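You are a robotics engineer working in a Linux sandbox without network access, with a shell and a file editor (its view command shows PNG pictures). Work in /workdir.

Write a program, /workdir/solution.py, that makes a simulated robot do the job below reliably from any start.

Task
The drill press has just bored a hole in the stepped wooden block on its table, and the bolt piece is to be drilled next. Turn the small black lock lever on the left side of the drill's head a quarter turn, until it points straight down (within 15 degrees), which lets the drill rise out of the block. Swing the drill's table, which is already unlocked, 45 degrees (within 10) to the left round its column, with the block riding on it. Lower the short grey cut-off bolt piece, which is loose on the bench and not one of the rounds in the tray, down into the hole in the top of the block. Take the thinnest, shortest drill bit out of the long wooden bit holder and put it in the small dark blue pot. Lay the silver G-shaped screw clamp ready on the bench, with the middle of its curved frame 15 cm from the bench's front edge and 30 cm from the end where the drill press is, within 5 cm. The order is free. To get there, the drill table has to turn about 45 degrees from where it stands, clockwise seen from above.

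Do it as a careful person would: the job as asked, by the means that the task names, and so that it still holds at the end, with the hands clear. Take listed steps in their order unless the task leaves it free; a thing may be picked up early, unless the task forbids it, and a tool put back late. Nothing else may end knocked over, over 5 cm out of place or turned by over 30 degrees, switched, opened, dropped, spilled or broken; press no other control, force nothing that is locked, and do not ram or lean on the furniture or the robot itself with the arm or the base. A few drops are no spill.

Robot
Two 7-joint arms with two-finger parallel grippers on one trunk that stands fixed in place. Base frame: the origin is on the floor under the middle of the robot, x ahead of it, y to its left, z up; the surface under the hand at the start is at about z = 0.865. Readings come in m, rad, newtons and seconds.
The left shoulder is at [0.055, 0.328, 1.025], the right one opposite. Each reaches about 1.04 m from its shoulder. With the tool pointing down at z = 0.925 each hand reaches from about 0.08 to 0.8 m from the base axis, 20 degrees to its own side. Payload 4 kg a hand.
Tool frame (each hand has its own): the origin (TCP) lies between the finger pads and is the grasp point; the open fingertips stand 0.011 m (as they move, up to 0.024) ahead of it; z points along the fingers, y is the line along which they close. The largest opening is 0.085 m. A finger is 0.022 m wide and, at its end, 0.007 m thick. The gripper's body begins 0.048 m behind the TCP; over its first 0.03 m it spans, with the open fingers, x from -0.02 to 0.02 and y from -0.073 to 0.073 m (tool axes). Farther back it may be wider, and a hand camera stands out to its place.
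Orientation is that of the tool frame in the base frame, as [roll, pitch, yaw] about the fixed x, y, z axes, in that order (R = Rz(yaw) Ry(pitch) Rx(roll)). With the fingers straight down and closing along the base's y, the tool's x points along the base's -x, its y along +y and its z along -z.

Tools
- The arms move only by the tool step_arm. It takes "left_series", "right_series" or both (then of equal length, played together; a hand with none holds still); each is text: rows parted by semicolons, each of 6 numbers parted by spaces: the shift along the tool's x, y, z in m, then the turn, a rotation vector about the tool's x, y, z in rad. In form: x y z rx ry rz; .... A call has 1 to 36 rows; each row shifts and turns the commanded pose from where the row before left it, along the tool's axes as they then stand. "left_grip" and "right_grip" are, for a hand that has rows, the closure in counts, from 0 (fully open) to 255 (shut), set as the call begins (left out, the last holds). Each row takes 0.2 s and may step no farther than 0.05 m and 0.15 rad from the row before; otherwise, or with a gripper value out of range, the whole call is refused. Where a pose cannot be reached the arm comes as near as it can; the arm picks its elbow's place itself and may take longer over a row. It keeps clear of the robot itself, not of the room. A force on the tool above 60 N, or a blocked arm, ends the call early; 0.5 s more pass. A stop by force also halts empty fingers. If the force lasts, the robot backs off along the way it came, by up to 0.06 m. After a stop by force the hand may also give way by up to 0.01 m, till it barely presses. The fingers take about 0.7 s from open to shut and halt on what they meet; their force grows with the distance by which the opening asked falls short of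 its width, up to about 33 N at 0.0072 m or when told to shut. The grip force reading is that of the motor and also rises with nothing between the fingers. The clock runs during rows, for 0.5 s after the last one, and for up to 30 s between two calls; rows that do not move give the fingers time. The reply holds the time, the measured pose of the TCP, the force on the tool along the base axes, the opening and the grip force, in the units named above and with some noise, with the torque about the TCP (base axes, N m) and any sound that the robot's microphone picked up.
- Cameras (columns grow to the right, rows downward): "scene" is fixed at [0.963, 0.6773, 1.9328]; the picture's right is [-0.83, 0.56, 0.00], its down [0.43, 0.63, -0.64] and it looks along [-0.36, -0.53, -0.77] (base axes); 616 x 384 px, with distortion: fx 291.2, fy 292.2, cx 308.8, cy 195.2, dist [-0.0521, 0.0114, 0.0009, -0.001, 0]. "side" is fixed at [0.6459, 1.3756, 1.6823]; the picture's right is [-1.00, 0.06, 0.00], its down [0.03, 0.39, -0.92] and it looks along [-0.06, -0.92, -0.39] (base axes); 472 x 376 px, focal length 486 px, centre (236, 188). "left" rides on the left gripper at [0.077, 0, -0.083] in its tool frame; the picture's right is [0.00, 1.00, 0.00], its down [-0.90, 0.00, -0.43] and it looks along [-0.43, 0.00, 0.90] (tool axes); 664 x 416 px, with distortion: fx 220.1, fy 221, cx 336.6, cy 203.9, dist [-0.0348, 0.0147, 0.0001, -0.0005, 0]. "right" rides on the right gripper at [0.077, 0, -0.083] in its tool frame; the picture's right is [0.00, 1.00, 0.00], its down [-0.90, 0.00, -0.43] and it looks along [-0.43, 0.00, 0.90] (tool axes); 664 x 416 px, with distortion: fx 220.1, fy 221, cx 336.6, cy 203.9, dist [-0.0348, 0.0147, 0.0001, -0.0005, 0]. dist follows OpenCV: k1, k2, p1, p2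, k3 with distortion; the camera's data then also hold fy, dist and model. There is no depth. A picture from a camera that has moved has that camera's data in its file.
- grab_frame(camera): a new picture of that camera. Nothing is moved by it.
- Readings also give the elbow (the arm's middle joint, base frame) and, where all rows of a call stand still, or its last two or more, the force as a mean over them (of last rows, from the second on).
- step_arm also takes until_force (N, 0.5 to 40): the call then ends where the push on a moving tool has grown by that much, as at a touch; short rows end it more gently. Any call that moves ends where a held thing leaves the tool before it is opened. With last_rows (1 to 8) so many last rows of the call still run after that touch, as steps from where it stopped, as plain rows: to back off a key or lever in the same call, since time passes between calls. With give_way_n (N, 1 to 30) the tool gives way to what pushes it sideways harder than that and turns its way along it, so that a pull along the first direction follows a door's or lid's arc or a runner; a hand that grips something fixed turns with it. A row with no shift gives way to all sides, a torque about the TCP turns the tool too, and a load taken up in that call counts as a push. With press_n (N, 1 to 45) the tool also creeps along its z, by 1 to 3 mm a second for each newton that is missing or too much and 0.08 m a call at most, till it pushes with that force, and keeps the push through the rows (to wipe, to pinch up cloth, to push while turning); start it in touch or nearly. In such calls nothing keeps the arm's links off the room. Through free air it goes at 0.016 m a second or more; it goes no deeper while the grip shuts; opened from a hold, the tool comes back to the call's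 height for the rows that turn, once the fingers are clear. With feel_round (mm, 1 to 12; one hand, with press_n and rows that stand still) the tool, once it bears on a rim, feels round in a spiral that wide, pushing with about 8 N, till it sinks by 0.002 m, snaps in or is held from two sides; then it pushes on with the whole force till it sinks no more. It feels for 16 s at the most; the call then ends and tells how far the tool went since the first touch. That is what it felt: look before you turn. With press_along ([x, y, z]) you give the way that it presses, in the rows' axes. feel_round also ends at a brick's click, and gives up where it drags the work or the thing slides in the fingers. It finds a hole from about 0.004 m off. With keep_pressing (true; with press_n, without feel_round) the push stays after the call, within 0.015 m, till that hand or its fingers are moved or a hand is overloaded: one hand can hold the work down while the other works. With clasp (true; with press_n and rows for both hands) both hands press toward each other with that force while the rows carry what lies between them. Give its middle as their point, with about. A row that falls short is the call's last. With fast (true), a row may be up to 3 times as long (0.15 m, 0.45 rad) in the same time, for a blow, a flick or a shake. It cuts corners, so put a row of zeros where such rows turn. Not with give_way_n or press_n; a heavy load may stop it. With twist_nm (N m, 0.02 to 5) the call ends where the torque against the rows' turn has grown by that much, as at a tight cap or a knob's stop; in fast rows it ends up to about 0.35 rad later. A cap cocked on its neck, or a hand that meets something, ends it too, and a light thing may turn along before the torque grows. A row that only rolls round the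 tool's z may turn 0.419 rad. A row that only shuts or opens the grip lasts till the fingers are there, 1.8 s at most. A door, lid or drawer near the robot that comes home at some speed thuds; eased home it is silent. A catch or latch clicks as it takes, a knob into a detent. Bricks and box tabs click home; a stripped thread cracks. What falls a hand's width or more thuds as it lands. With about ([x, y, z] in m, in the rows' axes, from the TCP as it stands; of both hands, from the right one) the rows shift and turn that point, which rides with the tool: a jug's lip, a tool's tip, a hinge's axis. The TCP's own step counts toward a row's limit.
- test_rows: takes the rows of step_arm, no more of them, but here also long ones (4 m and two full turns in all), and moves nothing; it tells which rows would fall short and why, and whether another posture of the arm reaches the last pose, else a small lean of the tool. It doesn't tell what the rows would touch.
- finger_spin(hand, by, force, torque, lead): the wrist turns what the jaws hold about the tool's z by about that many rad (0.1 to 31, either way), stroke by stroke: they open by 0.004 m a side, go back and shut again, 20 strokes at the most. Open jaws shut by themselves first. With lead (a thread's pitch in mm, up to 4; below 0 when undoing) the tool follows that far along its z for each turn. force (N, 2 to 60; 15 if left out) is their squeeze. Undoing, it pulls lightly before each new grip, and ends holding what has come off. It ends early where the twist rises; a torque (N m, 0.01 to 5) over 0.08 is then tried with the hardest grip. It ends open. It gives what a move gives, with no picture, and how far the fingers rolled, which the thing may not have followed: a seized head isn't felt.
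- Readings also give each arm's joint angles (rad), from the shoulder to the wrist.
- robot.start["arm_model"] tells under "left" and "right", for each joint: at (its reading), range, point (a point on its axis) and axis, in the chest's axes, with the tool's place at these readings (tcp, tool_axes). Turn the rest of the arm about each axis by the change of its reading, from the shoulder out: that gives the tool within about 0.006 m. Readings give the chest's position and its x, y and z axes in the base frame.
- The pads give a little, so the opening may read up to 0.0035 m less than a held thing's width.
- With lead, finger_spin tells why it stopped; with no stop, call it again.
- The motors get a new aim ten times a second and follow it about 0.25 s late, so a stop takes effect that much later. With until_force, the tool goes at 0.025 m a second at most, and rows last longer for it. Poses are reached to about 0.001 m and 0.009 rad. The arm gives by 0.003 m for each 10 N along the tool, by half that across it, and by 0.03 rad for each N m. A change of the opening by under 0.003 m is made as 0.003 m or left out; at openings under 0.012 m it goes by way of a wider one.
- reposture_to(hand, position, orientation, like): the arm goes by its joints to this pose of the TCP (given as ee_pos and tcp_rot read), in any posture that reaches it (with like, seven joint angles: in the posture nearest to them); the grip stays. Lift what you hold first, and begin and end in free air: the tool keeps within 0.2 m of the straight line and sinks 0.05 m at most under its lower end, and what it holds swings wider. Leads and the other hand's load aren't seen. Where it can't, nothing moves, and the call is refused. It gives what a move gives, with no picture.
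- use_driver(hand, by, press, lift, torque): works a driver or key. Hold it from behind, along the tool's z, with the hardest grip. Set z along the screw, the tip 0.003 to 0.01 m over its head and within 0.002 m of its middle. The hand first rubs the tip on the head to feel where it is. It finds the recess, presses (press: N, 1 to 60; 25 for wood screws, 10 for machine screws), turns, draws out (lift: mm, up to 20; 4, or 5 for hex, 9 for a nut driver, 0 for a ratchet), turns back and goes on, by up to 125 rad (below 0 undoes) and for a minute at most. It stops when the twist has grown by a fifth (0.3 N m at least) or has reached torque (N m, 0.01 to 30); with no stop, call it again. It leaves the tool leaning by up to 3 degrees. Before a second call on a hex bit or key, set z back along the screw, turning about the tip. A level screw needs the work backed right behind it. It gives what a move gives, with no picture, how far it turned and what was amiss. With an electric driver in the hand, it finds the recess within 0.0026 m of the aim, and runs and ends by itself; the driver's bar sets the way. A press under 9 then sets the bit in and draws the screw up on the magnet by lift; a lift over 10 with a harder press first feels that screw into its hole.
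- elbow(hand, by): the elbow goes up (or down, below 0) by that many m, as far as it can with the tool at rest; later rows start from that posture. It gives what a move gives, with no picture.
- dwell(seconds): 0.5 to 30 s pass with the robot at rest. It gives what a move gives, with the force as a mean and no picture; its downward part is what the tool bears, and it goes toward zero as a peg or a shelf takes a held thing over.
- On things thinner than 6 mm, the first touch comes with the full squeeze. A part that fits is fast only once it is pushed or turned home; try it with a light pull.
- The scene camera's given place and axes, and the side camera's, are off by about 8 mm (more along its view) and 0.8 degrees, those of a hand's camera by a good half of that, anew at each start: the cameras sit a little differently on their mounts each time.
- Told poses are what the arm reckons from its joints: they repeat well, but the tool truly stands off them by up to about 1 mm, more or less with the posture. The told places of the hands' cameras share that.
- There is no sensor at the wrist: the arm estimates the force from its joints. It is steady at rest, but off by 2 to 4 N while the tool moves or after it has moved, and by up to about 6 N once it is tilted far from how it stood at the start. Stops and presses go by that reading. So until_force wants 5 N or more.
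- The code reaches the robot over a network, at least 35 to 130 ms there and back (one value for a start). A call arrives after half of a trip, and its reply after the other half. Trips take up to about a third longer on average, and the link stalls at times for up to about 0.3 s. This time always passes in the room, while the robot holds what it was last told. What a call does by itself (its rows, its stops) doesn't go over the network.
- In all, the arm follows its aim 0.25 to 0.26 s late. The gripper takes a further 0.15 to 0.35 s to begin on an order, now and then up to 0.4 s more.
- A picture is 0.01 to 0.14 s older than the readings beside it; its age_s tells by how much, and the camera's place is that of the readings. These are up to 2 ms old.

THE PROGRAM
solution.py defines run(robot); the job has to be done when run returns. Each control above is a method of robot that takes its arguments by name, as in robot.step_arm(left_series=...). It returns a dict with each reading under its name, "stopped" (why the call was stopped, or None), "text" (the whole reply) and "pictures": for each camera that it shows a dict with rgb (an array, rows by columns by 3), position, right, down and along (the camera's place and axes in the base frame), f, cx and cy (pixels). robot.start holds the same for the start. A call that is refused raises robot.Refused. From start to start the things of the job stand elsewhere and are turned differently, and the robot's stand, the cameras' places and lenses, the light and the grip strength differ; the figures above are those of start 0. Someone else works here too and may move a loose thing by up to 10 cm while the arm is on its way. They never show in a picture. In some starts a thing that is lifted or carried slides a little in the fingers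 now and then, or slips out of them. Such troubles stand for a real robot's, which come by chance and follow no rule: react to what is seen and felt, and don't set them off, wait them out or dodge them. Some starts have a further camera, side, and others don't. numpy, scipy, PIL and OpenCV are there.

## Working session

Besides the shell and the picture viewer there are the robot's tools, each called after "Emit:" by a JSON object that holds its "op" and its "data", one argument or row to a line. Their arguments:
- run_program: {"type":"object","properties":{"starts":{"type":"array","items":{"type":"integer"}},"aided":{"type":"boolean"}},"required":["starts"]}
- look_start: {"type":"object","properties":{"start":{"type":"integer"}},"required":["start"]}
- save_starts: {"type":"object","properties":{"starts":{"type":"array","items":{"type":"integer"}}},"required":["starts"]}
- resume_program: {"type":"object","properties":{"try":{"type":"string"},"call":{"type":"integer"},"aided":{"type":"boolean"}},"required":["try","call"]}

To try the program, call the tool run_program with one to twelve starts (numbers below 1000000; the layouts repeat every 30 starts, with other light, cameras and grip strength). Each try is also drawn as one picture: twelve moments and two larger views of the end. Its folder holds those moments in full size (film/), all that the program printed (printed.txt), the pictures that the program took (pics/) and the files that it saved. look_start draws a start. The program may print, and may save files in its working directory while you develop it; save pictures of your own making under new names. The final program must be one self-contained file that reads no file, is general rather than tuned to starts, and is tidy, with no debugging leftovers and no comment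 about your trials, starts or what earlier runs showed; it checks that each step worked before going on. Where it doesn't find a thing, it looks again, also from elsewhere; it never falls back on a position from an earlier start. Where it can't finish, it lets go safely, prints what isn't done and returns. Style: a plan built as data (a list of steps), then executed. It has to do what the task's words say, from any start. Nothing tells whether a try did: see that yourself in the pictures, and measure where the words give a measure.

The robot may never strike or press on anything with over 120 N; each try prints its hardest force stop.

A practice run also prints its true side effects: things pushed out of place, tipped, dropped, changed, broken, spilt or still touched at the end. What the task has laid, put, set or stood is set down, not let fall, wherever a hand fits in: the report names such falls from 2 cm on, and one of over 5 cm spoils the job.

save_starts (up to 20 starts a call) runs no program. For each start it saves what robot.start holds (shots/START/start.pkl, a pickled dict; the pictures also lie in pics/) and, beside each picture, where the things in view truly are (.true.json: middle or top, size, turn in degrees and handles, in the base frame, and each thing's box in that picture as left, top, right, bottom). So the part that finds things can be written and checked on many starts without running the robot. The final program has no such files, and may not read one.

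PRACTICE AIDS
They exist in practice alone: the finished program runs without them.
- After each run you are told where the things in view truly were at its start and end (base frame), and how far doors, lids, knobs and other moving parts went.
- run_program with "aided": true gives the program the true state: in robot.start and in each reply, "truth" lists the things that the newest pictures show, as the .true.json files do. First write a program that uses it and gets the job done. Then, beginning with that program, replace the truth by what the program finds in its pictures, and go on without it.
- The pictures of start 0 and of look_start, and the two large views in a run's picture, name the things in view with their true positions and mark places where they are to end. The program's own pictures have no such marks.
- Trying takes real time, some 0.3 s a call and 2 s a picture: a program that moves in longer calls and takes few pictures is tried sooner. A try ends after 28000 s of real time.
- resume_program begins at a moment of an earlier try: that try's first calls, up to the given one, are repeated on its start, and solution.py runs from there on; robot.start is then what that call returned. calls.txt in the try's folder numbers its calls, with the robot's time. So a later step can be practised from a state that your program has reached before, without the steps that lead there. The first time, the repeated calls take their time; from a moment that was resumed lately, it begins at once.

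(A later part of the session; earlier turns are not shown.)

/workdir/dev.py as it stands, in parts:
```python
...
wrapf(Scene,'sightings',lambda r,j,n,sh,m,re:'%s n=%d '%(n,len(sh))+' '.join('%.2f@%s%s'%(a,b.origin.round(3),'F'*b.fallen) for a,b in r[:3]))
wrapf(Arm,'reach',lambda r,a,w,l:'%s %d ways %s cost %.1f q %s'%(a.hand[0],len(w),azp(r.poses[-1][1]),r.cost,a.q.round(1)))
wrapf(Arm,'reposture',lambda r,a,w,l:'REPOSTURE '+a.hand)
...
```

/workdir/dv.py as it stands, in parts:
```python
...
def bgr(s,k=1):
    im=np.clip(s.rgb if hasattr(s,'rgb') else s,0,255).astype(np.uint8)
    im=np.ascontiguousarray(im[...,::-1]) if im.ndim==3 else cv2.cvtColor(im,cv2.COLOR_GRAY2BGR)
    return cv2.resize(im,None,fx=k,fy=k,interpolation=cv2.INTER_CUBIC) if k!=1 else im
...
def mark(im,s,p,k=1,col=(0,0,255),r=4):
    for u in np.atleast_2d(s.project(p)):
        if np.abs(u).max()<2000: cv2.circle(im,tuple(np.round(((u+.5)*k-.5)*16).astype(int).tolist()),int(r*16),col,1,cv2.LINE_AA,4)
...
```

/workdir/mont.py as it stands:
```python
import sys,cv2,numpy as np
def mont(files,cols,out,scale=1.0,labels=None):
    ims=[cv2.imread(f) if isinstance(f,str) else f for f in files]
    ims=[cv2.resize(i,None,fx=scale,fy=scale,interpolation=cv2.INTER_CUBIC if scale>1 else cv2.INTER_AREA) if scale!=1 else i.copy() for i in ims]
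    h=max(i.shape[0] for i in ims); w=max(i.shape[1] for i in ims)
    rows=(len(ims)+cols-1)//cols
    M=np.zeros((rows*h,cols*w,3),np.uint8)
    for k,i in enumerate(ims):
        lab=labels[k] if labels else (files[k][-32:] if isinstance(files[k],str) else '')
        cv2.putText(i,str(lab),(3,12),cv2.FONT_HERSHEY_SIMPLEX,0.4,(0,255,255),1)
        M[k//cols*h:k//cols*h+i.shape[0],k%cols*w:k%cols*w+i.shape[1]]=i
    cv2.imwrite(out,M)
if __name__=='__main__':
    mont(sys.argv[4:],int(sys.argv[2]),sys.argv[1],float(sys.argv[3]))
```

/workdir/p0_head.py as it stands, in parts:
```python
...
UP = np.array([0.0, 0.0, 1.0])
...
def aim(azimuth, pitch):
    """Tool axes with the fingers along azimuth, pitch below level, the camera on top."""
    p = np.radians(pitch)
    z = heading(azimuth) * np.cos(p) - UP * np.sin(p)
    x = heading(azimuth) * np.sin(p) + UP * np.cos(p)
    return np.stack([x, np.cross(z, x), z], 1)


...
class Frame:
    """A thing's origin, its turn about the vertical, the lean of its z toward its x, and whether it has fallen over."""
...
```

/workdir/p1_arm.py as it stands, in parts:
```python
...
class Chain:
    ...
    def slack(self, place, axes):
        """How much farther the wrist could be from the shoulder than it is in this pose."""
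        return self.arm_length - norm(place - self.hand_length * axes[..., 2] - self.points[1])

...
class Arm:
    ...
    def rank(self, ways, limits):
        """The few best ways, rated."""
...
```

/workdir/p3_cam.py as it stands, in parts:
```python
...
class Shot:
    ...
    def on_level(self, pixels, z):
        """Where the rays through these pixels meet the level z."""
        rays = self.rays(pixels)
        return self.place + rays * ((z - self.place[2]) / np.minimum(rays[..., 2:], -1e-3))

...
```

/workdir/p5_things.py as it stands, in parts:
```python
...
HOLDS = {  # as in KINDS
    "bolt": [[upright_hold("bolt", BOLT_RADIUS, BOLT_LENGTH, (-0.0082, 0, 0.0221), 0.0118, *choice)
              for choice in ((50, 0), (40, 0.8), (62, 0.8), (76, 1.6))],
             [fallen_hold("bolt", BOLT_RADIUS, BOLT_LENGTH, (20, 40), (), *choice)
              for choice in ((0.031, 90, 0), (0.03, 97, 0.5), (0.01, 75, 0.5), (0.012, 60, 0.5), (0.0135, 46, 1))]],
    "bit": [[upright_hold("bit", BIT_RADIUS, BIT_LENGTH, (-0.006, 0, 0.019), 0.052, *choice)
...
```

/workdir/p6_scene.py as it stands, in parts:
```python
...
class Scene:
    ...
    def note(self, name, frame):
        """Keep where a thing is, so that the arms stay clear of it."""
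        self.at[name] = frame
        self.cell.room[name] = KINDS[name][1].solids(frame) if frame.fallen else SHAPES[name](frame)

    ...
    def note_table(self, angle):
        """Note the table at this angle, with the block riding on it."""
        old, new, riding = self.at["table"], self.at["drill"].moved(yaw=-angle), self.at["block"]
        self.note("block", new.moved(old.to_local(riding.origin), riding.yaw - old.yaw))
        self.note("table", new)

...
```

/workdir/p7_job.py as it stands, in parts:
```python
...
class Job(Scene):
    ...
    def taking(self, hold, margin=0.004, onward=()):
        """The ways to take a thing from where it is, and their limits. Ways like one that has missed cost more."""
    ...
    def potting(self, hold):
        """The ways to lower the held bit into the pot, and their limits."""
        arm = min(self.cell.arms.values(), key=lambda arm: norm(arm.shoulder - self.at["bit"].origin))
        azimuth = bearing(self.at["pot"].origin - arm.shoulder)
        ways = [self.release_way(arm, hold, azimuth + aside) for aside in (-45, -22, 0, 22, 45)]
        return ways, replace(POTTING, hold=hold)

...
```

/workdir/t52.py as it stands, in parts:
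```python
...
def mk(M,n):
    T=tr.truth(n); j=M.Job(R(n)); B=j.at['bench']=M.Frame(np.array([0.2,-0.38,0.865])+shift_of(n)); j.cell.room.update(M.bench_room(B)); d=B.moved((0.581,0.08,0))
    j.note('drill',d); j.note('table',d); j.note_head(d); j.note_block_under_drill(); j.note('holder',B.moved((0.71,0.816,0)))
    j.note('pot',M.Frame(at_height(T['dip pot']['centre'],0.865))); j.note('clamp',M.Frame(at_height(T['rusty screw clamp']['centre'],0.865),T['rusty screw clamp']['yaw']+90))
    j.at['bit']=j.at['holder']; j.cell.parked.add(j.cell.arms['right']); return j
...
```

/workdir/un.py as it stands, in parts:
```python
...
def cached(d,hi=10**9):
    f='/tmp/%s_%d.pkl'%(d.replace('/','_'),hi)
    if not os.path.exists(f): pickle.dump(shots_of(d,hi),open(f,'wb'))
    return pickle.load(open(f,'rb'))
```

View /workdir/v.png

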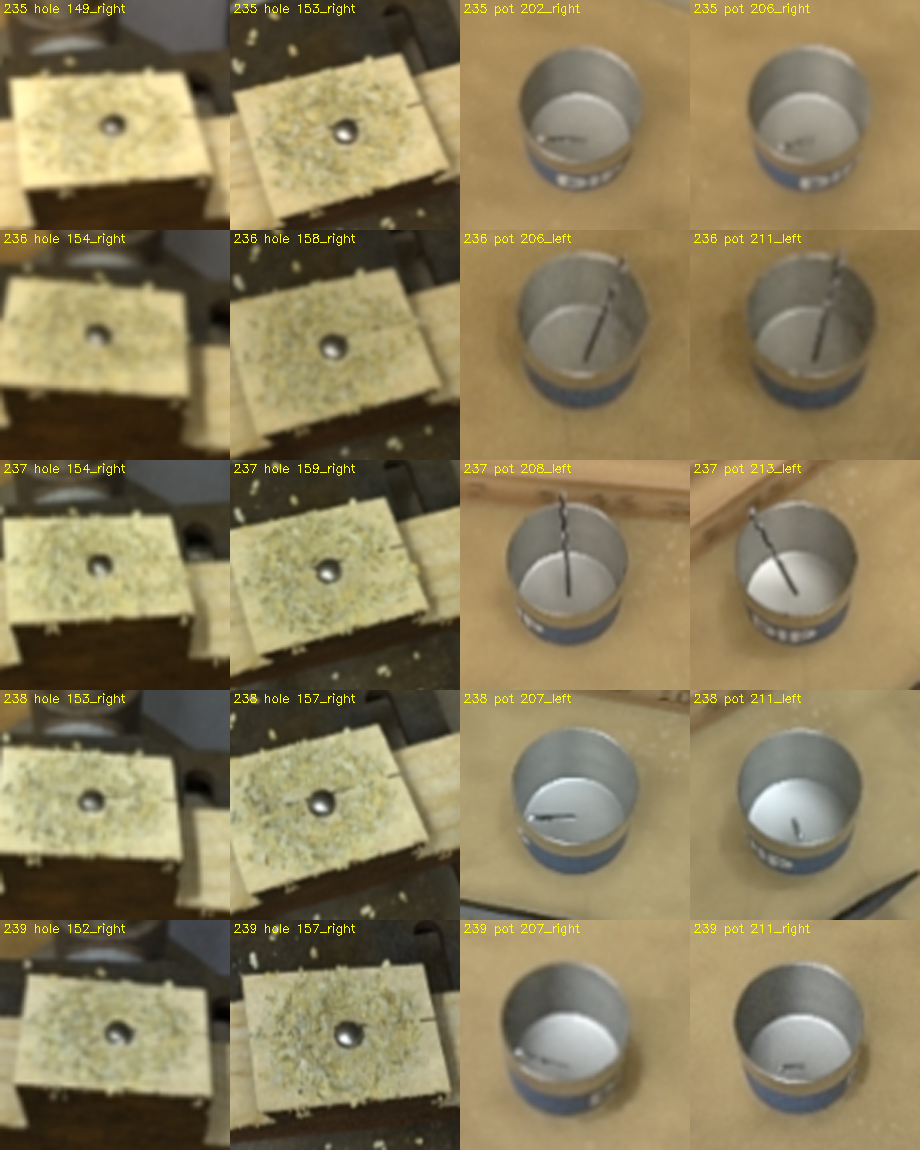

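Emit:
{"op": "run_program", "data": {
  "starts": [240,241,242,243,244]
}}

```text
start 240: the program ran to its end; ended at 542 s after 253 calls; force stops 0; side effects: none; picture: runs/077_start240/film.png
truly, at the start (base frame, m): quill lock lever middle [0.61, -0.253, 1.272], turned to 90.0 degrees (shut 0.0, open 90.0); drill table middle [0.676, -0.297, 0.978], turned to 0.0 degrees (shut 0.0, open 60.0); cut-off bolt piece middle [0.656, -0.183, 0.878], turned -9.0 degrees; holding block bore top [0.652, -0.311, 1.009], turned -90.0 degrees; 3 mm drill bit middle [0.91, 0.436, 0.903], turned 30.0 degrees; dip pot middle [0.851, 0.048, 0.89], turned 48.0 degrees; rusty screw clamp middle [0.547, 0.077, 0.877], turned -91.0 degrees; workbench top [0.65, 0.54, 0.865], turned -90.0 degrees; start button middle [0.589, -0.297, 1.289], slid to -0.0 (shut 0.0, open 0.004); chuck sleeve middle [0.652, -0.311, 1.155], turned to 0.0 degrees (shut -290.0, open 700.0); 9.5 mm drill bit middle [0.652, -0.311, 1.089], turned -90.0 degrees; speed dial middle [0.582, -0.317, 1.319], turned to -0.0 degrees (shut 0.0, open 220.0); chuck collar middle [0.652, -0.311, 1.179], turned to -0.0 degrees (shut 0.0, open 360.0); vice screw middle [0.57, 0.369, 0.908], turned to -0.0 degrees (shut -4200.0, open 3540.0); quill middle [0.652, -0.311, 1.256], slid to -0.0 (shut -0.036, open 0.014); split holding block middle [0.652, -0.305, 1.01], turned -90.0 degrees
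truly, at the end (base frame, m): quill lock lever middle [0.635, -0.251, 1.247], turned to -0.0 degrees (shut 0.0, open 90.0); drill table middle [0.709, -0.223, 0.978], turned to 45.1 degrees (shut 0.0, open 60.0); holding block bore top [0.688, -0.214, 1.009], turned -139.0 degrees; 3 mm drill bit middle [0.85, 0.048, 0.9], turned 45.0 degrees; dip pot middle [0.851, 0.048, 0.89], turned 48.0 degrees; rusty screw clamp middle [0.339, -0.085, 0.877], turned -91.0 degrees; workbench top [0.65, 0.54, 0.865], turned -90.0 degrees; pine offcut middle [0.55, 0.69, 0.875], turned -78.0 degrees; vice jaw middle [0.57, 0.46, 0.897], slid to -0.0 (shut -0.035, open 0.03); pine packer middle [0.64, 0.68, 0.881], turned -98.0 degrees; drill vice middle [0.57, 0.447, 0.893], turned -90.0 degrees; vice screw middle [0.57, 0.369, 0.908], turned to -0.0 degrees (shut -4200.0, open 3540.0)
truly, parts that move: quill lock lever turns from 0 (shut) to 90 (open) degrees: 90 at the start, -0 to 90 on the way, -0 at the end; drill table turns from 0 (shut) to 60 (open) degrees: 0 at the start, 0 to 45.1 on the way, 45.1 at the end; start button slides from 0 (shut) to 4 (open) mm: -0 at the start, -0 to -0 on the way, -0 at the end; chuck sleeve turns from -290 (shut) to 700 (open) degrees: 0 at the start, 0 to 0 on the way, 0 at the end; speed dial turns from 0 (shut) to 220 (open) degrees: -0 at the start, -0 to -0 on the way, -0 at the end; chuck collar turns from 0 (shut) to 360 (open) degrees: -0 at the start, -0 to -0 on the way, -0 at the end; vice screw turns from -4200 (shut) to 3540 (open) degrees: -0 at the start, -0 to -0 on the way, -0 at the end; quill slides from -36 (shut) to 14 (open) mm: -0 at the start, -36 to -0 on the way, -36 at the end
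The job is done.

start 241: the program ran to its end; ended at 520 s after 247 calls; force stops 0; side effects: none; picture: runs/077_start241/film.png
truly, at the start (base frame, m): quill lock lever middle [0.66, -0.353, 1.272], turned to 90.0 degrees (shut 0.0, open 90.0); drill table middle [0.726, -0.397, 0.978], turned to 0.0 degrees (shut 0.0, open 60.0); cut-off bolt piece middle [0.391, -0.286, 0.878], turned 153.0 degrees; holding block bore top [0.702, -0.411, 1.009], turned -90.0 degrees; dip pot middle [0.867, -0.11, 0.89], turned -57.0 degrees; rusty screw clamp middle [0.602, 0.045, 0.877], turned -90.0 degrees; workbench top [0.7, 0.44, 0.865], turned -90.0 degrees; start button middle [0.639, -0.397, 1.289], slid to -0.0 (shut 0.0, open 0.004); stop button middle [0.642, -0.435, 1.289], slid to -0.0 (shut 0.0, open 0.004); speed dial middle [0.632, -0.417, 1.319], turned to -0.0 degrees (shut 0.0, open 220.0); vice screw middle [0.62, 0.269, 0.908], turned to -0.0 degrees (shut -4200.0, open 3540.0); chuck sleeve middle [0.702, -0.411, 1.155], turned to 0.0 degrees (shut -290.0, open 700.0); 9.5 mm drill bit middle [0.702, -0.411, 1.089], turned -90.0 degrees; vice jaw middle [0.62, 0.36, 0.897], slid to -0.0 (shut -0.035, open 0.03); chuck collar middle [0.702, -0.411, 1.179], turned to -0.0 degrees (shut 0.0, open 360.0); drill vice middle [0.62, 0.347, 0.893], turned -90.0 degrees
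truly, at the end (base frame, m): quill lock lever middle [0.685, -0.351, 1.247], turned to 0.0 degrees (shut 0.0, open 90.0); drill table middle [0.759, -0.323, 0.978], turned to 45.1 degrees (shut 0.0, open 60.0); holding block bore top [0.733, -0.315, 1.009], turned -136.0 degrees; 3 mm drill bit middle [0.87, -0.109, 0.9], turned 29.0 degrees; dip pot middle [0.867, -0.11, 0.89], turned -57.0 degrees; rusty screw clamp middle [0.391, -0.181, 0.877], turned -80.0 degrees; workbench top [0.7, 0.44, 0.865], turned -90.0 degrees; stop button middle [0.642, -0.435, 1.289], slid to -0.0 (shut 0.0, open 0.004); pine offcut middle [0.6, 0.59, 0.875], turned -78.0 degrees; speed dial middle [0.632, -0.417, 1.319], turned to -0.0 degrees (shut 0.0, open 220.0); start button middle [0.639, -0.397, 1.289], slid to -0.0 (shut 0.0, open 0.004); chuck sleeve middle [0.702, -0.411, 1.191], turned to 0.0 degrees (shut -290.0, open 700.0); chuck collar middle [0.702, -0.411, 1.215], turned to -0.0 degrees (shut 0.0, open 360.0); 9.5 mm drill bit middle [0.702, -0.411, 1.125], turned -90.0 degrees; pine packer middle [0.69, 0.58, 0.881], turned -98.0 degrees; feed handle middle [0.742, -0.493, 1.298], turned to -121.3 degrees (shut -122.0, open 48.0)
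truly, parts that move: quill lock lever turns from 0 (shut) to 90 (open) degrees: 90 at the start, -0 to 90 on the way, 0 at the end; drill table turns from 0 (shut) to 60 (open) degrees: 0 at the start, 0 to 45.1 on the way, 45.1 at the end; start button slides from 0 (shut) to 4 (open) mm: -0 at the start, -0 to -0 on the way, -0 at the end; stop button slides from 0 (shut) to 4 (open) mm: -0 at the start, -0 to -0 on the way, -0 at the end; speed dial turns from 0 (shut) to 220 (open) degrees: -0 at the start, -0 to -0 on the way, -0 at the end; vice screw turns from -4200 (shut) to 3540 (open) degrees: -0 at the start, -0 to -0 on the way, -0 at the end; chuck sleeve turns from -290 (shut) to 700 (open) degrees: 0 at the start, 0 to 0 on the way, 0 at the end; vice jaw slides from -35 (shut) to 30 (open) mm: -0 at the start, -0 to -0 on the way, -0 at the end
lay the clamp ready: the clamp did not come between the fingers
The job is done.

start 242: the program ran to its end; ended at 501 s after 227 calls; force stops 0; side effects: none; picture: runs/077_start242/film.png
truly, at the start (base frame, m): quill lock lever middle [0.61, -0.203, 1.272], turned to 90.0 degrees (shut 0.0, open 90.0); drill table middle [0.676, -0.247, 0.978], turned to 0.0 degrees (shut 0.0, open 60.0); cut-off bolt piece middle [0.277, -0.092, 0.878], turned -39.0 degrees; holding block bore top [0.652, -0.261, 1.009], turned -90.0 degrees; 3 mm drill bit middle [0.91, 0.486, 0.903], turned 30.0 degrees; dip pot middle [1.003, 0.131, 0.89], turned -140.0 degrees; rusty screw clamp middle [0.552, 0.195, 0.877], turned -90.0 degrees; workbench top [0.65, 0.59, 0.865], turned -90.0 degrees; start button middle [0.589, -0.247, 1.289], slid to -0.0 (shut 0.0, open 0.004); chuck sleeve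 middle [0.652, -0.261, 1.155], turned to 0.0 degrees (shut -290.0, open 700.0); speed dial middle [0.582, -0.267, 1.319], turned to -0.0 degrees (shut 0.0, open 220.0); 9.5 mm drill bit middle [0.652, -0.261, 1.089], turned -90.0 degrees; chuck collar middle [0.652, -0.261, 1.179], turned to -0.0 degrees (shut 0.0, open 360.0); vice screw middle [0.57, 0.419, 0.908], turned to -0.0 degrees (shut -4200.0, open 3540.0); quill middle [0.652, -0.261, 1.256], slid to -0.0 (shut -0.036, open 0.014); split holding block middle [0.652, -0.255, 1.01], turned -90.0 degrees
truly, at the end (base frame, m): quill lock lever middle [0.635, -0.201, 1.247], turned to -0.0 degrees (shut 0.0, open 90.0); drill table middle [0.709, -0.173, 0.978], turned to 45.3 degrees (shut 0.0, open 60.0); holding block bore top [0.682, -0.164, 1.009], turned -134.0 degrees; dip pot middle [1.003, 0.131, 0.89], turned -140.0 degrees; rusty screw clamp middle [0.341, -0.038, 0.877], turned -90.0 degrees; workbench top [0.65, 0.59, 0.865], turned -90.0 degrees; vice jaw middle [0.57, 0.51, 0.897], slid to -0.0 (shut -0.035, open 0.03); drill vice middle [0.57, 0.497, 0.893], turned -90.0 degrees; vice screw middle [0.57, 0.419, 0.908], turned to -0.0 degrees (shut -4200.0, open 3540.0)
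truly, parts that move: quill lock lever turns from 0 (shut) to 90 (open) degrees: 90 at the start, -0 to 90 on the way, -0 at the end; drill table turns from 0 (shut) to 60 (open) degrees: 0 at the start, 0 to 45.3 on the way, 45.3 at the end; start button slides from 0 (shut) to 4 (open) mm: -0 at the start, -0 to -0 on the way, -0 at the end; chuck sleeve turns from -290 (shut) to 700 (open) degrees: 0 at the start, 0 to 0 on the way, 0 at the end; speed dial turns from 0 (shut) to 220 (open) degrees: -0 at the start, -0 to -0 on the way, -0 at the end; chuck collar turns from 0 (shut) to 360 (open) degrees: -0 at the start, -0 to -0 on the way, -0 at the end; vice screw turns from -4200 (shut) to 3540 (open) degrees: -0 at the start, -0 to -0 on the way, -0 at the end; quill slides from -36 (shut) to 14 (open) mm: -0 at the start, -36 to -0 on the way, -36 at the end
The job is done.

start 243: the program ran to its end; ended at 665 s after 347 calls; force stops 0; side effects: none; picture: runs/077_start243/film.png
truly, at the start (base frame, m): quill lock lever middle [0.61, -0.303, 1.272], turned to 90.0 degrees (shut 0.0, open 90.0); drill table middle [0.676, -0.347, 0.978], turned to 0.0 degrees (shut 0.0, open 60.0); cut-off bolt piece middle [0.431, -0.237, 0.878], turned -132.0 degrees; holding block bore top [0.652, -0.361, 1.009], turned -90.0 degrees; 3 mm drill bit middle [0.91, 0.386, 0.903], turned 30.0 degrees; dip pot middle [1.015, 0.078, 0.89], turned 41.0 degrees; rusty screw clamp middle [0.552, 0.095, 0.877], turned -90.0 degrees; workbench top [0.65, 0.49, 0.865], turned -90.0 degrees; start button middle [0.589, -0.347, 1.289], slid to -0.0 (shut 0.0, open 0.004); chuck sleeve middle [0.652, -0.361, 1.155], turned to 0.0 degrees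 (shut -290.0, open 700.0); 9.5 mm drill bit middle [0.652, -0.361, 1.089], turned -90.0 degrees; chuck collar middle [0.652, -0.361, 1.179], turned to -0.0 degrees (shut 0.0, open 360.0); speed dial middle [0.582, -0.367, 1.319], turned to -0.0 degrees (shut 0.0, open 220.0); vice screw middle [0.57, 0.319, 0.908], turned to -0.0 degrees (shut -4200.0, open 3540.0); split holding block middle [0.652, -0.355, 1.01], turned -90.0 degrees; quill middle [0.652, -0.361, 1.256], slid to -0.0 (shut -0.036, open 0.014)
truly, at the end (base frame, m): quill lock lever middle [0.635, -0.301, 1.247], turned to -0.0 degrees (shut 0.0, open 90.0); drill table middle [0.709, -0.273, 0.978], turned to 45.5 degrees (shut 0.0, open 60.0); holding block bore top [0.682, -0.268, 1.009], turned -137.0 degrees; 3 mm drill bit middle [0.732, 0.379, 0.866], turned 92.0 degrees; dip pot middle [1.015, 0.078, 0.89], turned 41.0 degrees; rusty screw clamp middle [0.34, -0.133, 0.877], turned -89.0 degrees; workbench top [0.65, 0.49, 0.865], turned -90.0 degrees; feed handle middle [0.692, -0.443, 1.298], turned to -121.3 degrees (shut -122.0, open 48.0); pine packer middle [0.64, 0.63, 0.881], turned -98.0 degrees; speed dial middle [0.582, -0.367, 1.319], turned to -0.0 degrees (shut 0.0, open 220.0); chuck sleeve middle [0.652, -0.361, 1.191], turned to 0.0 degrees (shut -290.0, open 700.0); chuck collar middle [0.652, -0.361, 1.215], turned to -0.0 degrees (shut 0.0, open 360.0); 9.5 mm drill bit middle [0.652, -0.361, 1.125], turned -90.0 degrees; start button middle [0.589, -0.347, 1.289], slid to -0.0 (shut 0.0, open 0.004); vice jaw middle [0.57, 0.41, 0.897], slid to -0.0 (shut -0.035, open 0.03); quill middle [0.652, -0.361, 1.292], slid to -0.036 (shut -0.036, open 0.014)
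truly, parts that move: quill lock lever turns from 0 (shut) to 90 (open) degrees: 90 at the start, -0 to 90 on the way, -0 at the end; drill table turns from 0 (shut) to 60 (open) degrees: 0 at the start, 0 to 45.5 on the way, 45.5 at the end; start button slides from 0 (shut) to 4 (open) mm: -0 at the start, -0 to -0 on the way, -0 at the end; chuck sleeve turns from -290 (shut) to 700 (open) degrees: 0 at the start, 0 to 0 on the way, 0 at the end; chuck collar turns from 0 (shut) to 360 (open) degrees: -0 at the start, -0 to -0 on the way, -0 at the end; speed dial turns from 0 (shut) to 220 (open) degrees: -0 at the start, -0 to -0 on the way, -0 at the end; vice screw turns from -4200 (shut) to 3540 (open) degrees: -0 at the start, -0 to -0 on the way, -0 at the end; quill slides from -36 (shut) to 14 (open) mm: -0 at the start, -36 to -0 on the way, -36 at the end
put the bit in the pot: the bit slipped out of the fingers
put the bit in the pot: neither arm finds a clear way to the bit
put the bit in the pot: neither arm finds a clear way to the bit
put the bit in the pot: neither arm finds a clear way to the bit
put the bit in the pot: neither arm finds a clear way to the bit
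put the bit in the pot: neither arm finds a clear way to the bit
put the bit in the pot: neither arm finds a clear way to the bit
put the bit in the pot: neither arm finds a clear way to the bit
put the bit in the pot: neither arm finds a clear way to the bit
put the bit in the pot: neither arm finds a clear way to the bit
Not done: put the bit in the pot.

start 244: the program ran to its end; ended at 500 s after 242 calls; force stops 0; side effects: none; picture: runs/077_start244/film.png
truly, at the start (base frame, m): quill lock lever middle [0.61, -0.403, 1.272], turned to 90.0 degrees (shut 0.0, open 90.0); drill table middle [0.676, -0.447, 0.978], turned to 0.0 degrees (shut 0.0, open 60.0); cut-off bolt piece middle [0.495, -0.114, 0.878], turned -68.0 degrees; holding block bore top [0.652, -0.461, 1.009], turned -90.0 degrees; dip pot middle [0.98, -0.066, 0.89], turned 177.0 degrees; rusty screw clamp middle [0.552, -0.005, 0.877], turned -90.0 degrees; workbench top [0.65, 0.39, 0.865], turned -90.0 degrees; start button middle [0.589, -0.447, 1.289], slid to -0.0 (shut 0.0, open 0.004); vice jaw middle [0.57, 0.31, 0.897], slid to -0.0 (shut -0.035, open 0.03); chuck sleeve middle [0.652, -0.461, 1.155], turned to 0.0 degrees (shut -290.0, open 700.0); 9.5 mm drill bit middle [0.652, -0.461, 1.089], turned -90.0 degrees; chuck collar middle [0.652, -0.461, 1.179], turned to -0.0 degrees (shut 0.0, open 360.0); speed dial middle [0.582, -0.467, 1.319], turned to -0.0 degrees (shut 0.0, open 220.0); vice screw middle [0.57, 0.219, 0.908], turned to -0.0 degrees (shut -4200.0, open 3540.0); drill vice middle [0.57, 0.297, 0.893], turned -90.0 degrees; split holding block middle [0.652, -0.455, 1.01], turned -90.0 degrees
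truly, at the end (base frame, m): quill lock lever middle [0.633, -0.401, 1.247], turned to 2.7 degrees (shut 0.0, open 90.0); drill table middle [0.708, -0.374, 0.978], turned to 44.7 degrees (shut 0.0, open 60.0); cut-off bolt piece middle [0.681, -0.367, 1.023], turned -59.0 degrees; holding block bore top [0.68, -0.367, 1.009], turned -135.0 degrees; 3 mm drill bit middle [0.966, -0.071, 0.898], turned 66.0 degrees; dip pot middle [0.98, -0.066, 0.89], turned 177.0 degrees; rusty screw clamp middle [0.34, -0.224, 0.877], turned -109.0 degrees; speed dial middle [0.582, -0.467, 1.319], turned to -0.0 degrees (shut 0.0, open 220.0); start button middle [0.589, -0.447, 1.289], slid to -0.0 (shut 0.0, open 0.004); chuck sleeve middle [0.652, -0.461, 1.191], turned to 0.0 degrees (shut -290.0, open 700.0); chuck collar middle [0.652, -0.461, 1.215], turned to -0.0 degrees (shut 0.0, open 360.0); 9.5 mm drill bit middle [0.652, -0.461, 1.125], turned -90.0 degrees; quill middle [0.652, -0.461, 1.292], slid to -0.036 (shut -0.036, open 0.014); feed handle middle [0.692, -0.543, 1.298], turned to -121.3 degrees (shut -122.0, open 48.0); split holding block middle [0.685, -0.364, 1.01], turned -135.0 degrees
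truly, parts that move: quill lock lever turns from 0 (shut) to 90 (open) degrees: 90 at the start, 2.7 to 90 on the way, 2.7 at the end; drill table turns from 0 (shut) to 60 (open) degrees: 0 at the start, 0 to 44.7 on the way, 44.7 at the end; start button slides from 0 (shut) to 4 (open) mm: -0 at the start, -0 to -0 on the way, -0 at the end; vice jaw slides from -35 (shut) to 30 (open) mm: -0 at the start, -0 to -0 on the way, -0 at the end; chuck sleeve turns from -290 (shut) to 700 (open) degrees: 0 at the start, 0 to 0 on the way, 0 at the end; chuck collar turns from 0 (shut) to 360 (open) degrees: -0 at the start, -0 to -0 on the way, -0 at the end; speed dial turns from 0 (shut) to 220 (open) degrees: -0 at the start, -0 to -0 on the way, -0 at the end; vice screw turns from -4200 (shut) to 3540 (open) degrees: -0 at the start, -0 to -0 on the way, -0 at the end
have the bolt within reach: the clamp did not come between the fingers
The job is done.
```

```bash
cd /workdir && cp -r runs/077_start243 keep/077_243 && python3 vf.py 077; ls runs/077_start243/pics | grep png | tail -52 | tr '\n' ' '; cat un.py
```

```text
130_right.png 137_right.png 154_right.png 158_right.png 166_left.png 170_left.png 175_left.png 179_left.png 185_left.png 188_left.png 199_left.png 204_left.png 209_left.png 213_left.png 218_left.png 222_left.png 226_left.png 230_left.png 235_left.png 239_left.png 243_left.png 247_left.png 252_left.png 256_left.png 260_left.png 264_left.png 269_left.png 273_left.png 277_left.png 281_left.png 286_left.png 290_left.png 294_left.png 298_left.png 302_left.png 307_left.png 311_left.png 315_left.png 319_left.png 323_left.png 328_left.png 332_left.png 336_left.png 340_left.png 344_left.png 349_left.png 353_left.png 357_left.png 362_left.png 366_left.png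 385_right.png 389_right.png """rebuild the shots of an unaided try from its pics/"""
from dv import *
import dv,t52
def shots_of(d,hi=10**9):
    mounts={h:Mount() for h in HANDS}; out={}
    for f in sorted(glob.glob(d+'/pics/*.png'),key=lambda f:int(os.path.basename(f).split('_')[0])):
        n,h=os.path.basename(f)[:-4].split('_'); n=int(n)
        if h not in HANDS or n==0 or n>hi: continue
        p=json.load(open(f[:-3]+'json')); p['rgb']=cv2.imread(f)[...,::-1]
        t=np.radians(25.5); M=np.array([[0,1,0],[-np.cos(t),0,-np.sin(t)],[-np.sin(t),0,np.cos(t)]]); best=None
        for op in (0.085,0.047,0.0315,0.025,0.008,0.002):
            s=Shot(p,mounts[h],None,op); R=s.told_axes@M; s.tool=(s.told_place-R@CAMERA_PLACE,R)
            m=s.free[5:-5,5:-5]==0; v=s.light[5:-5,5:-5][m].mean()
            if best is None or v<best[0]: best=v,s
        s=best[1]; s.n=n; s.hand=h; mounts[h].add(s); out[n]=s
    return out
def cached(d,hi=10**9):
    f='/tmp/%s_%d.pkl'%(d.replace('/','_'),hi)
    if not os.path.exists(f): pickle.dump(shots_of(d,hi),open(f,'wb'))
    return pickle.load(open(f,'rb'))
```

View /workdir/v.png

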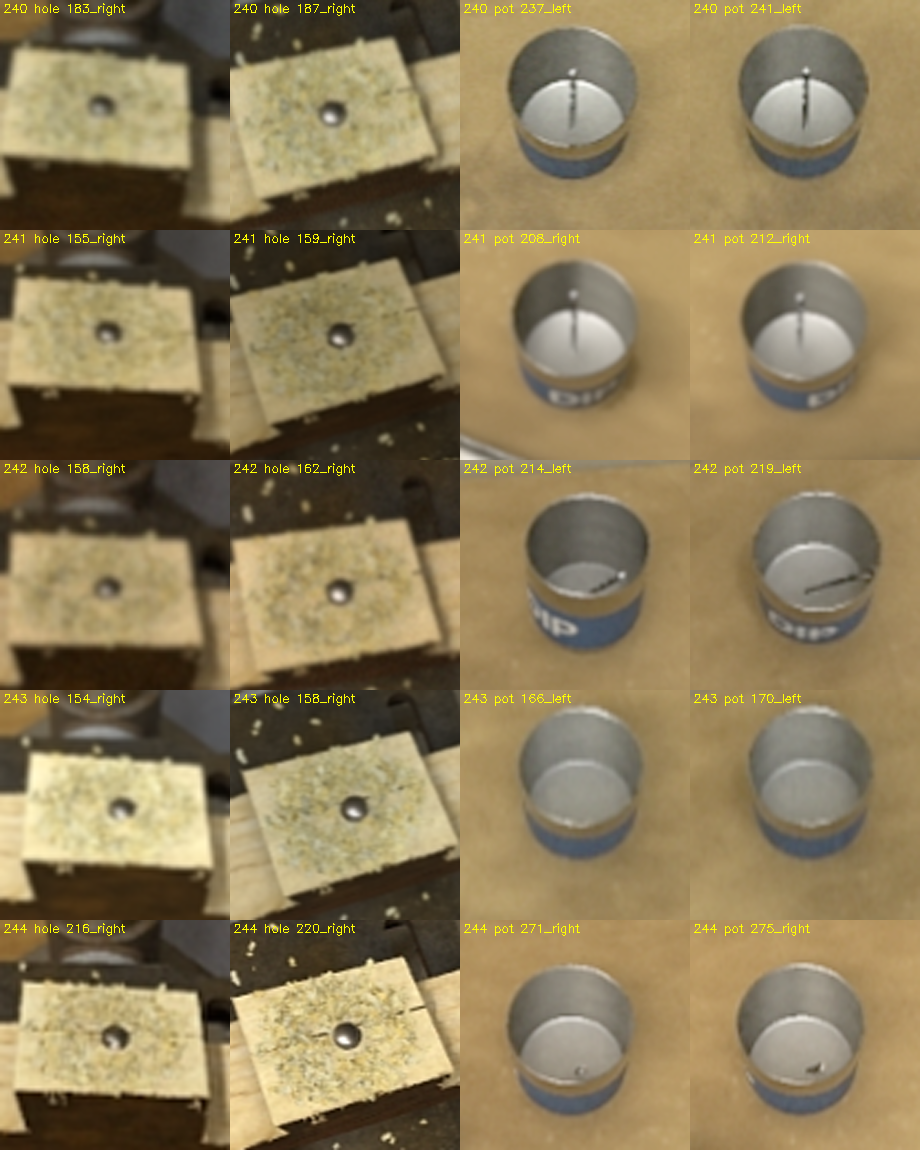

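```bash
cd /workdir && cat > t60.py <<'EOF'
import un,t52,dv
from dv import *
S=un.cached('keep/077_243',260)
T=np.array([0.732,0.379,0.866])
ims=[]
for n,s in S.items():
    if n>=185:
        c=s.on_level(np.array([336.,227.]),0.885); print(n,s.place.round(3),'aim',c.round(3),s.opening)
        if n in(199,204,209,213,218,222):
            im=bgr(s); mark(im,s,T,1,(0,0,255),22); cv2.putText(im,str(n),(5,20),0,0.7,(0,255,0),2); ims.append(im)
cv2.imwrite('v.png',np.vstack([np.hstack(ims[i:i+2]) for i in range(0,6,2)]))
EOF
python3 t60.py; sed -n '176,200p' keep/077_243/calls.txt | tr '\n' ';'
```

```text
185 [0.848 0.434 1.101] aim [0.898 0.399 0.885] 0.002
188 [0.889 0.401 1.054] aim [0.929 0.374 0.885] 0.002
199 [0.738 0.199 1.096] aim [0.852 0.236 0.885] 0.085
204 [0.752 0.333 1.096] aim [0.857 0.28  0.885] 0.085
209 [0.662 0.328 1.136] aim [0.699 0.349 0.885] 0.085
213 [0.658 0.408 1.135] aim [0.698 0.398 0.885] 0.085
218 [0.738 0.198 1.097] aim [0.852 0.233 0.885] 0.085
222 [0.75  0.333 1.096] aim [0.858 0.279 0.885] 0.085
226 [0.635 0.333 1.135] aim [0.67  0.352 0.885] 0.085
230 [0.63  0.414 1.134] aim [0.669 0.402 0.885] 0.085
235 [0.738 0.199 1.096] aim [0.852 0.234 0.885] 0.085
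239 [0.751 0.332 1.094] aim [0.858 0.277 0.885] 0.085
243 [0.634 0.332 1.134] aim [0.67  0.352 0.885] 0.085
247 [0.629 0.412 1.135] aim [0.669 0.401 0.885] 0.085
252 [0.739 0.201 1.096] aim [0.851 0.236 0.885] 0.085
256 [0.751 0.334 1.096] aim [0.857 0.279 0.885] 0.085
260 [0.634 0.332 1.134] aim [0.671 0.352 0.885] 0.085
176 386.6 s step_arm;177 387.6 s dwell;178 387.7 s grab_frame;179 397.1 s step_arm;180 398.6 s step_arm;181 399.6 s dwell;182 399.7 s grab_frame;183 402.4 s step_arm;184 403.1 s step_arm;185 404.2 s dwell;186 404.2 s grab_frame;187 408.8 s step_arm;188 409.6 s step_arm;189 410.7 s dwell;190 410.7 s grab_frame;191 413.2 s step_arm;192 413.9 s step_arm;193 415.0 s dwell;194 415.0 s grab_frame;195 422.6 s step_arm;196 424.1 s step_arm;197 425.1 s dwell;198 425.2 s grab_frame;199 427.9 s step_arm;200 428.6 s step_arm;
```

View /workdir/v.png

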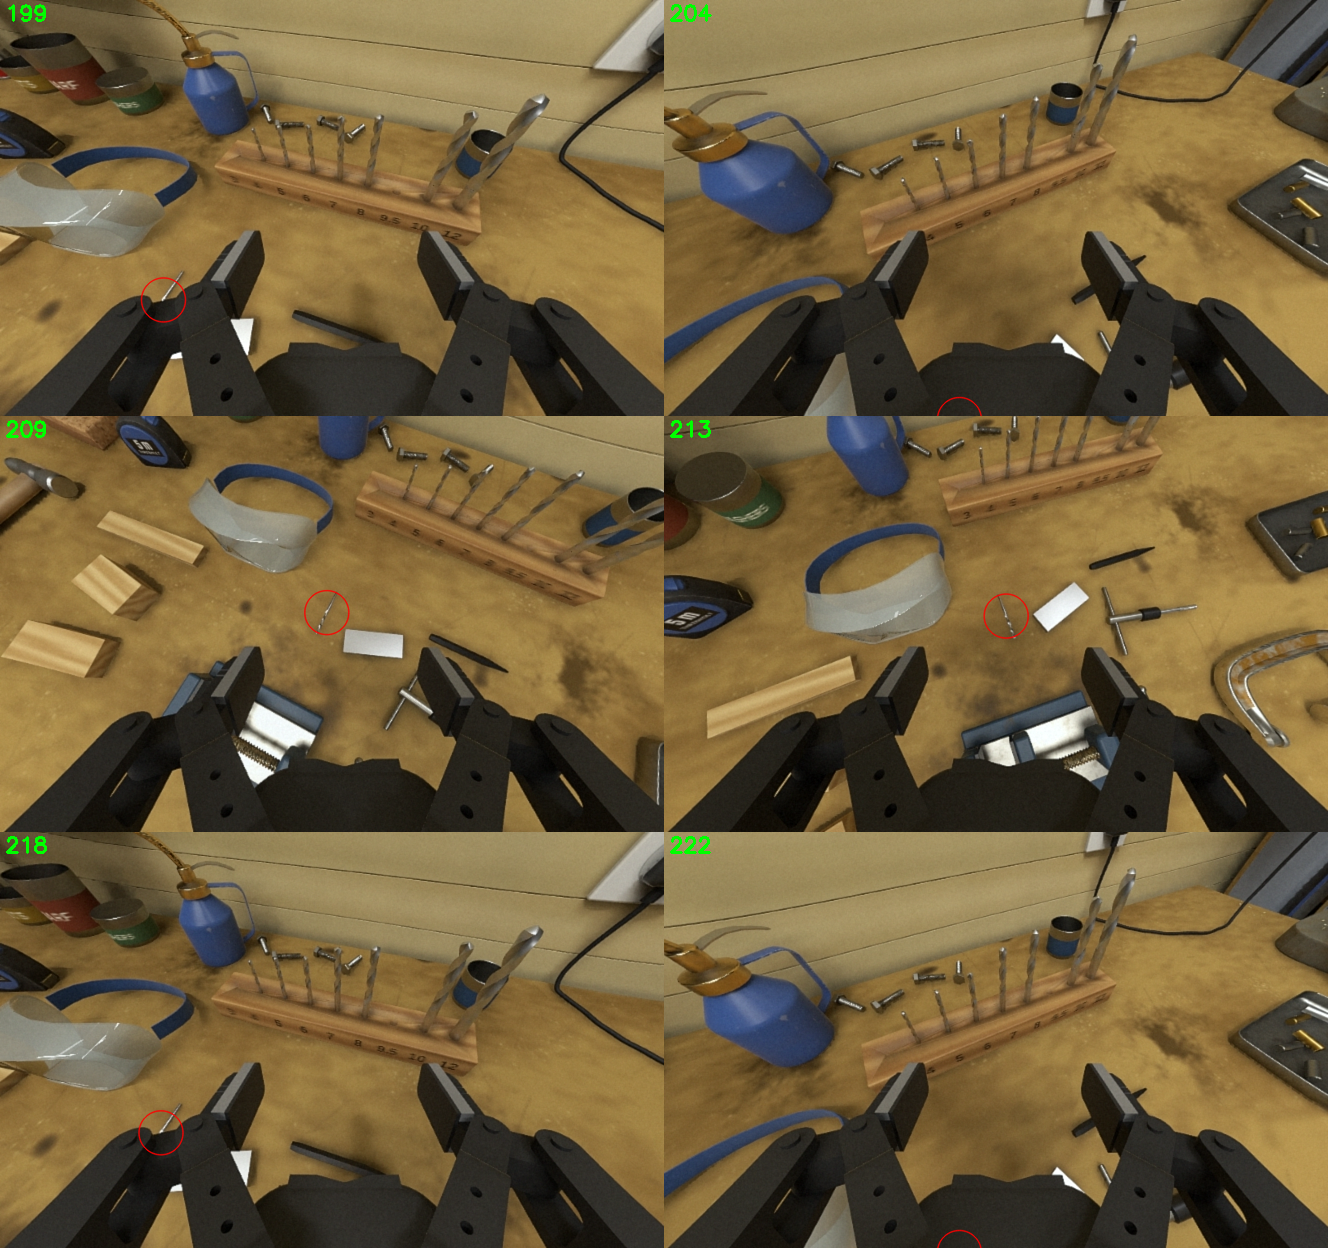

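```bash
cd /workdir && cat > t61.py <<'EOF'
import t52,dv,tr,sys
from dv import *
j=t52.mk(dv,3); j.note('bit',Frame(np.array([0.732,0.379,0.865]),2.,fallen=True)); j.note_table(45)
print(j.at['holder'].origin,j.at['pot'].origin)
for h in HOLDS['bit'][1]+HOLDS['bit'][0]:
    t=j.taking(h) if not h.can_stand else None; p=j.potting(h)
    for a in j.cell.arms.values():
        print(h.pitch,a.hand,t and [round(r[0],1) for r in a.rank(t[0],replace(t[1],alone=True))[:1]],[round(r[0],1) for r in a.rank(p[0],replace(p[1],alone=True))[:3]])
    a=j.cell.arms['left']
    for w in p[0]:
        pl,ax=w.poses[-1]; foot=pl+ax@h.foot-j.at['pot'].origin; sh=ax@(UP@aim(0,h.pitch))
        print('    cost %.1f'%w.cost,'foot',(foot*1000).round(),'shank',sh.round(2),'slack',[round(float(a.chain.slack(*q))*1000) for q in w.poses])
EOF
python3 t61.py; cat t53.py | head -40
```

```text
[0.91  0.386 0.865] [1.015 0.078 0.865]
-36 left [0.9] []
-36 right [] []
    cost 124.4 foot [-5. 15. 39.] shank [ 0.7  -0.36  0.61] slack [19, 4, 4]
    cost 125.8 foot [-1. 14. 34.] shank [ 0.58 -0.44  0.68] slack [20, 4, 3]
    cost 6.2 foot [-12. -12.  35.] shank [0.78 0.02 0.62] slack [41, 25, 25]
    cost 6.0 foot [-13. -10.  35.] shank [0.78 0.04 0.62] slack [41, 25, 25]
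    cost 6.3 foot [-12.  -7.  35.] shank [0.78 0.06 0.62] slack [37, 21, 21]
-44 left [1.5] []
-44 right [] []
    cost 126.8 foot [-4. 13. 39.] shank [ 0.69 -0.44  0.57] slack [20, 4, 4]
    cost 127.8 foot [-4. 10. 39.] shank [ 0.69 -0.41  0.6 ] slack [20, 4, 3]
    cost 7.3 foot [-14. -10.  39.] shank [0.86 0.05 0.51] slack [38, 22, 22]
    cost 7.1 foot [-14. -10.  39.] shank [0.86 0.05 0.51] slack [38, 22, 22]
    cost 7.2 foot [-10.  -2.  39.] shank [0.85 0.13 0.51] slack [25, 10, 10]
-52 left [] []
-52 right [] []
    cost 129.6 foot [-4. 15. 40.] shank [ 0.69 -0.54  0.48] slack [20, 4, 3]
    cost 130.3 foot [-3. 17. 39.] shank [ 0.65 -0.58  0.49] slack [20, 4, 3]
    cost 10.3 foot [-14. -10.  43.] shank [0.92 0.05 0.38] slack [37, 20, 20]
    cost 10.0 foot [-15.  -8.  43.] shank [0.92 0.07 0.38] slack [36, 20, 20]
    cost 10.3 foot [-14.  -4.  43.] shank [0.92 0.1  0.38] slack [31, 15, 15]
42 left None [3.2, 3.4, 3.5]
42 right None []
    cost 63.2 foot [-6. 14. 80.] shank [-0.33 -0.31  0.89] slack [10, 4, 5]
    cost 1.4 foot [ 9. -3. 17.] shank [-0.33 -0.23  0.92] slack [37, 25, 28]
    cost 1.3 foot [10. -3. 16.] shank [-0.33 -0.23  0.92] slack [37, 25, 28]
    cost 1.6 foot [14. -8. 17.] shank [-0.35 -0.22  0.91] slack [38, 25, 28]
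    cost 1.7 foot [ 13. -10.  14.] shank [-0.32 -0.12  0.94] slack [34, 22, 26]
30 left None [3.3]
30 right None []
    cost 112.7 foot [-1.  2. 25.] shank [-0.4   0.3   0.87] slack [41, 26, 23]
    cost 1.4 foot [ 7.  5. 18.] shank [-0.18 -0.37  0.91] slack [38, 25, 27]
    cost 0.9 foot [ 7.  2. 14.] shank [-0.17 -0.25  0.95] slack [38, 25, 28]
    cost 1.2 foot [12. -3. 14.] shank [-0.19 -0.23  0.95] slack [39, 25, 27]
    cost 1.4 foot [ 9.  0. 14.] shank [-0.18 -0.24  0.95] slack [38, 25, 28]
20 left None []
20 right None []
    cost 121.2 foot [-6.  2. 24.] shank [-0.26  0.23  0.94] slack [32, 17, 14]
    cost 99.9 foot [-6.  1. 23.] shank [0.01 0.48 0.88] slack [56, 39, 37]
    cost 0.9 foot [-1.  3. 14.] shank [ 0.   -0.26  0.97] slack [38, 25, 28]
    cost 0.8 foot [ 6.  3. 14.] shank [-0.04 -0.21  0.98] slack [39, 25, 27]
    cost 2.6 foot [-3. -1. 23.] shank [-0.1  -0.32  0.94] slack [20, 7, 7]
"""t53.py RUNDIR x y z lo hi: aim points of a try's pictures and crops of one place"""
import sys,glob,json,cv2,numpy as np
from mont import mont
d=sys.argv[1]; p=np.array(list(map(float,sys.argv[2:5]))); lo,hi=map(int,sys.argv[5:7]); far=float(sys.argv[7]) if len(sys.argv)>7 else 0.4
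ims=[];labs=[];out=[]
for f in sorted(glob.glob(d+'/pics/*.json'),key=lambda f:int(f.split('/')[-1].split('_')[0])):
    n=int(f.split('/')[-1].split('_')[0])
    if ('left' not in f and 'right' not in f) or not lo<=n<=hi: continue
    c=json.load(open(f)); a=np.array(c['along']); aim=np.array(c['position'])+a*(0.885-c['position'][2])/min(a[2],-1e-3)
    out.append('%d%s(%.2f,%.2f|%.2f)'%(n,f.split('_')[-1][0],aim[0],aim[1],c['position'][2]))
    v=p-c['position']; l=np.array([v@c['right'],v@c['down'],v@c['along']])
    if np.linalg.norm(v)<far and l[2]>0.6*np.linalg.norm(v):
        x=l[:2]/l[2]; r2=x@x; u=x*(1+c['dist'][0]*r2+c['dist'][1]*r2*r2)*c['f']+[c['cx'],c['cy']]; r=int(0.05/l[2]*c['f'])
        if not(0<u[0]<664 and 0<u[1]<416): continue
        im=cv2.getRectSubPix(cv2.imread(f[:-4]+'png'),(2*r,2*r),tuple(map(float,u)))
        ims.append(cv2.resize(im,(160,160),interpolation=cv2.INTER_CUBIC)); labs.append('%d %.2f'%(n,np.linalg.norm(v)))
print(' '.join(out)); print(len(ims))
if ims: mont(ims[:48],8,'v.png',1,labs)
```

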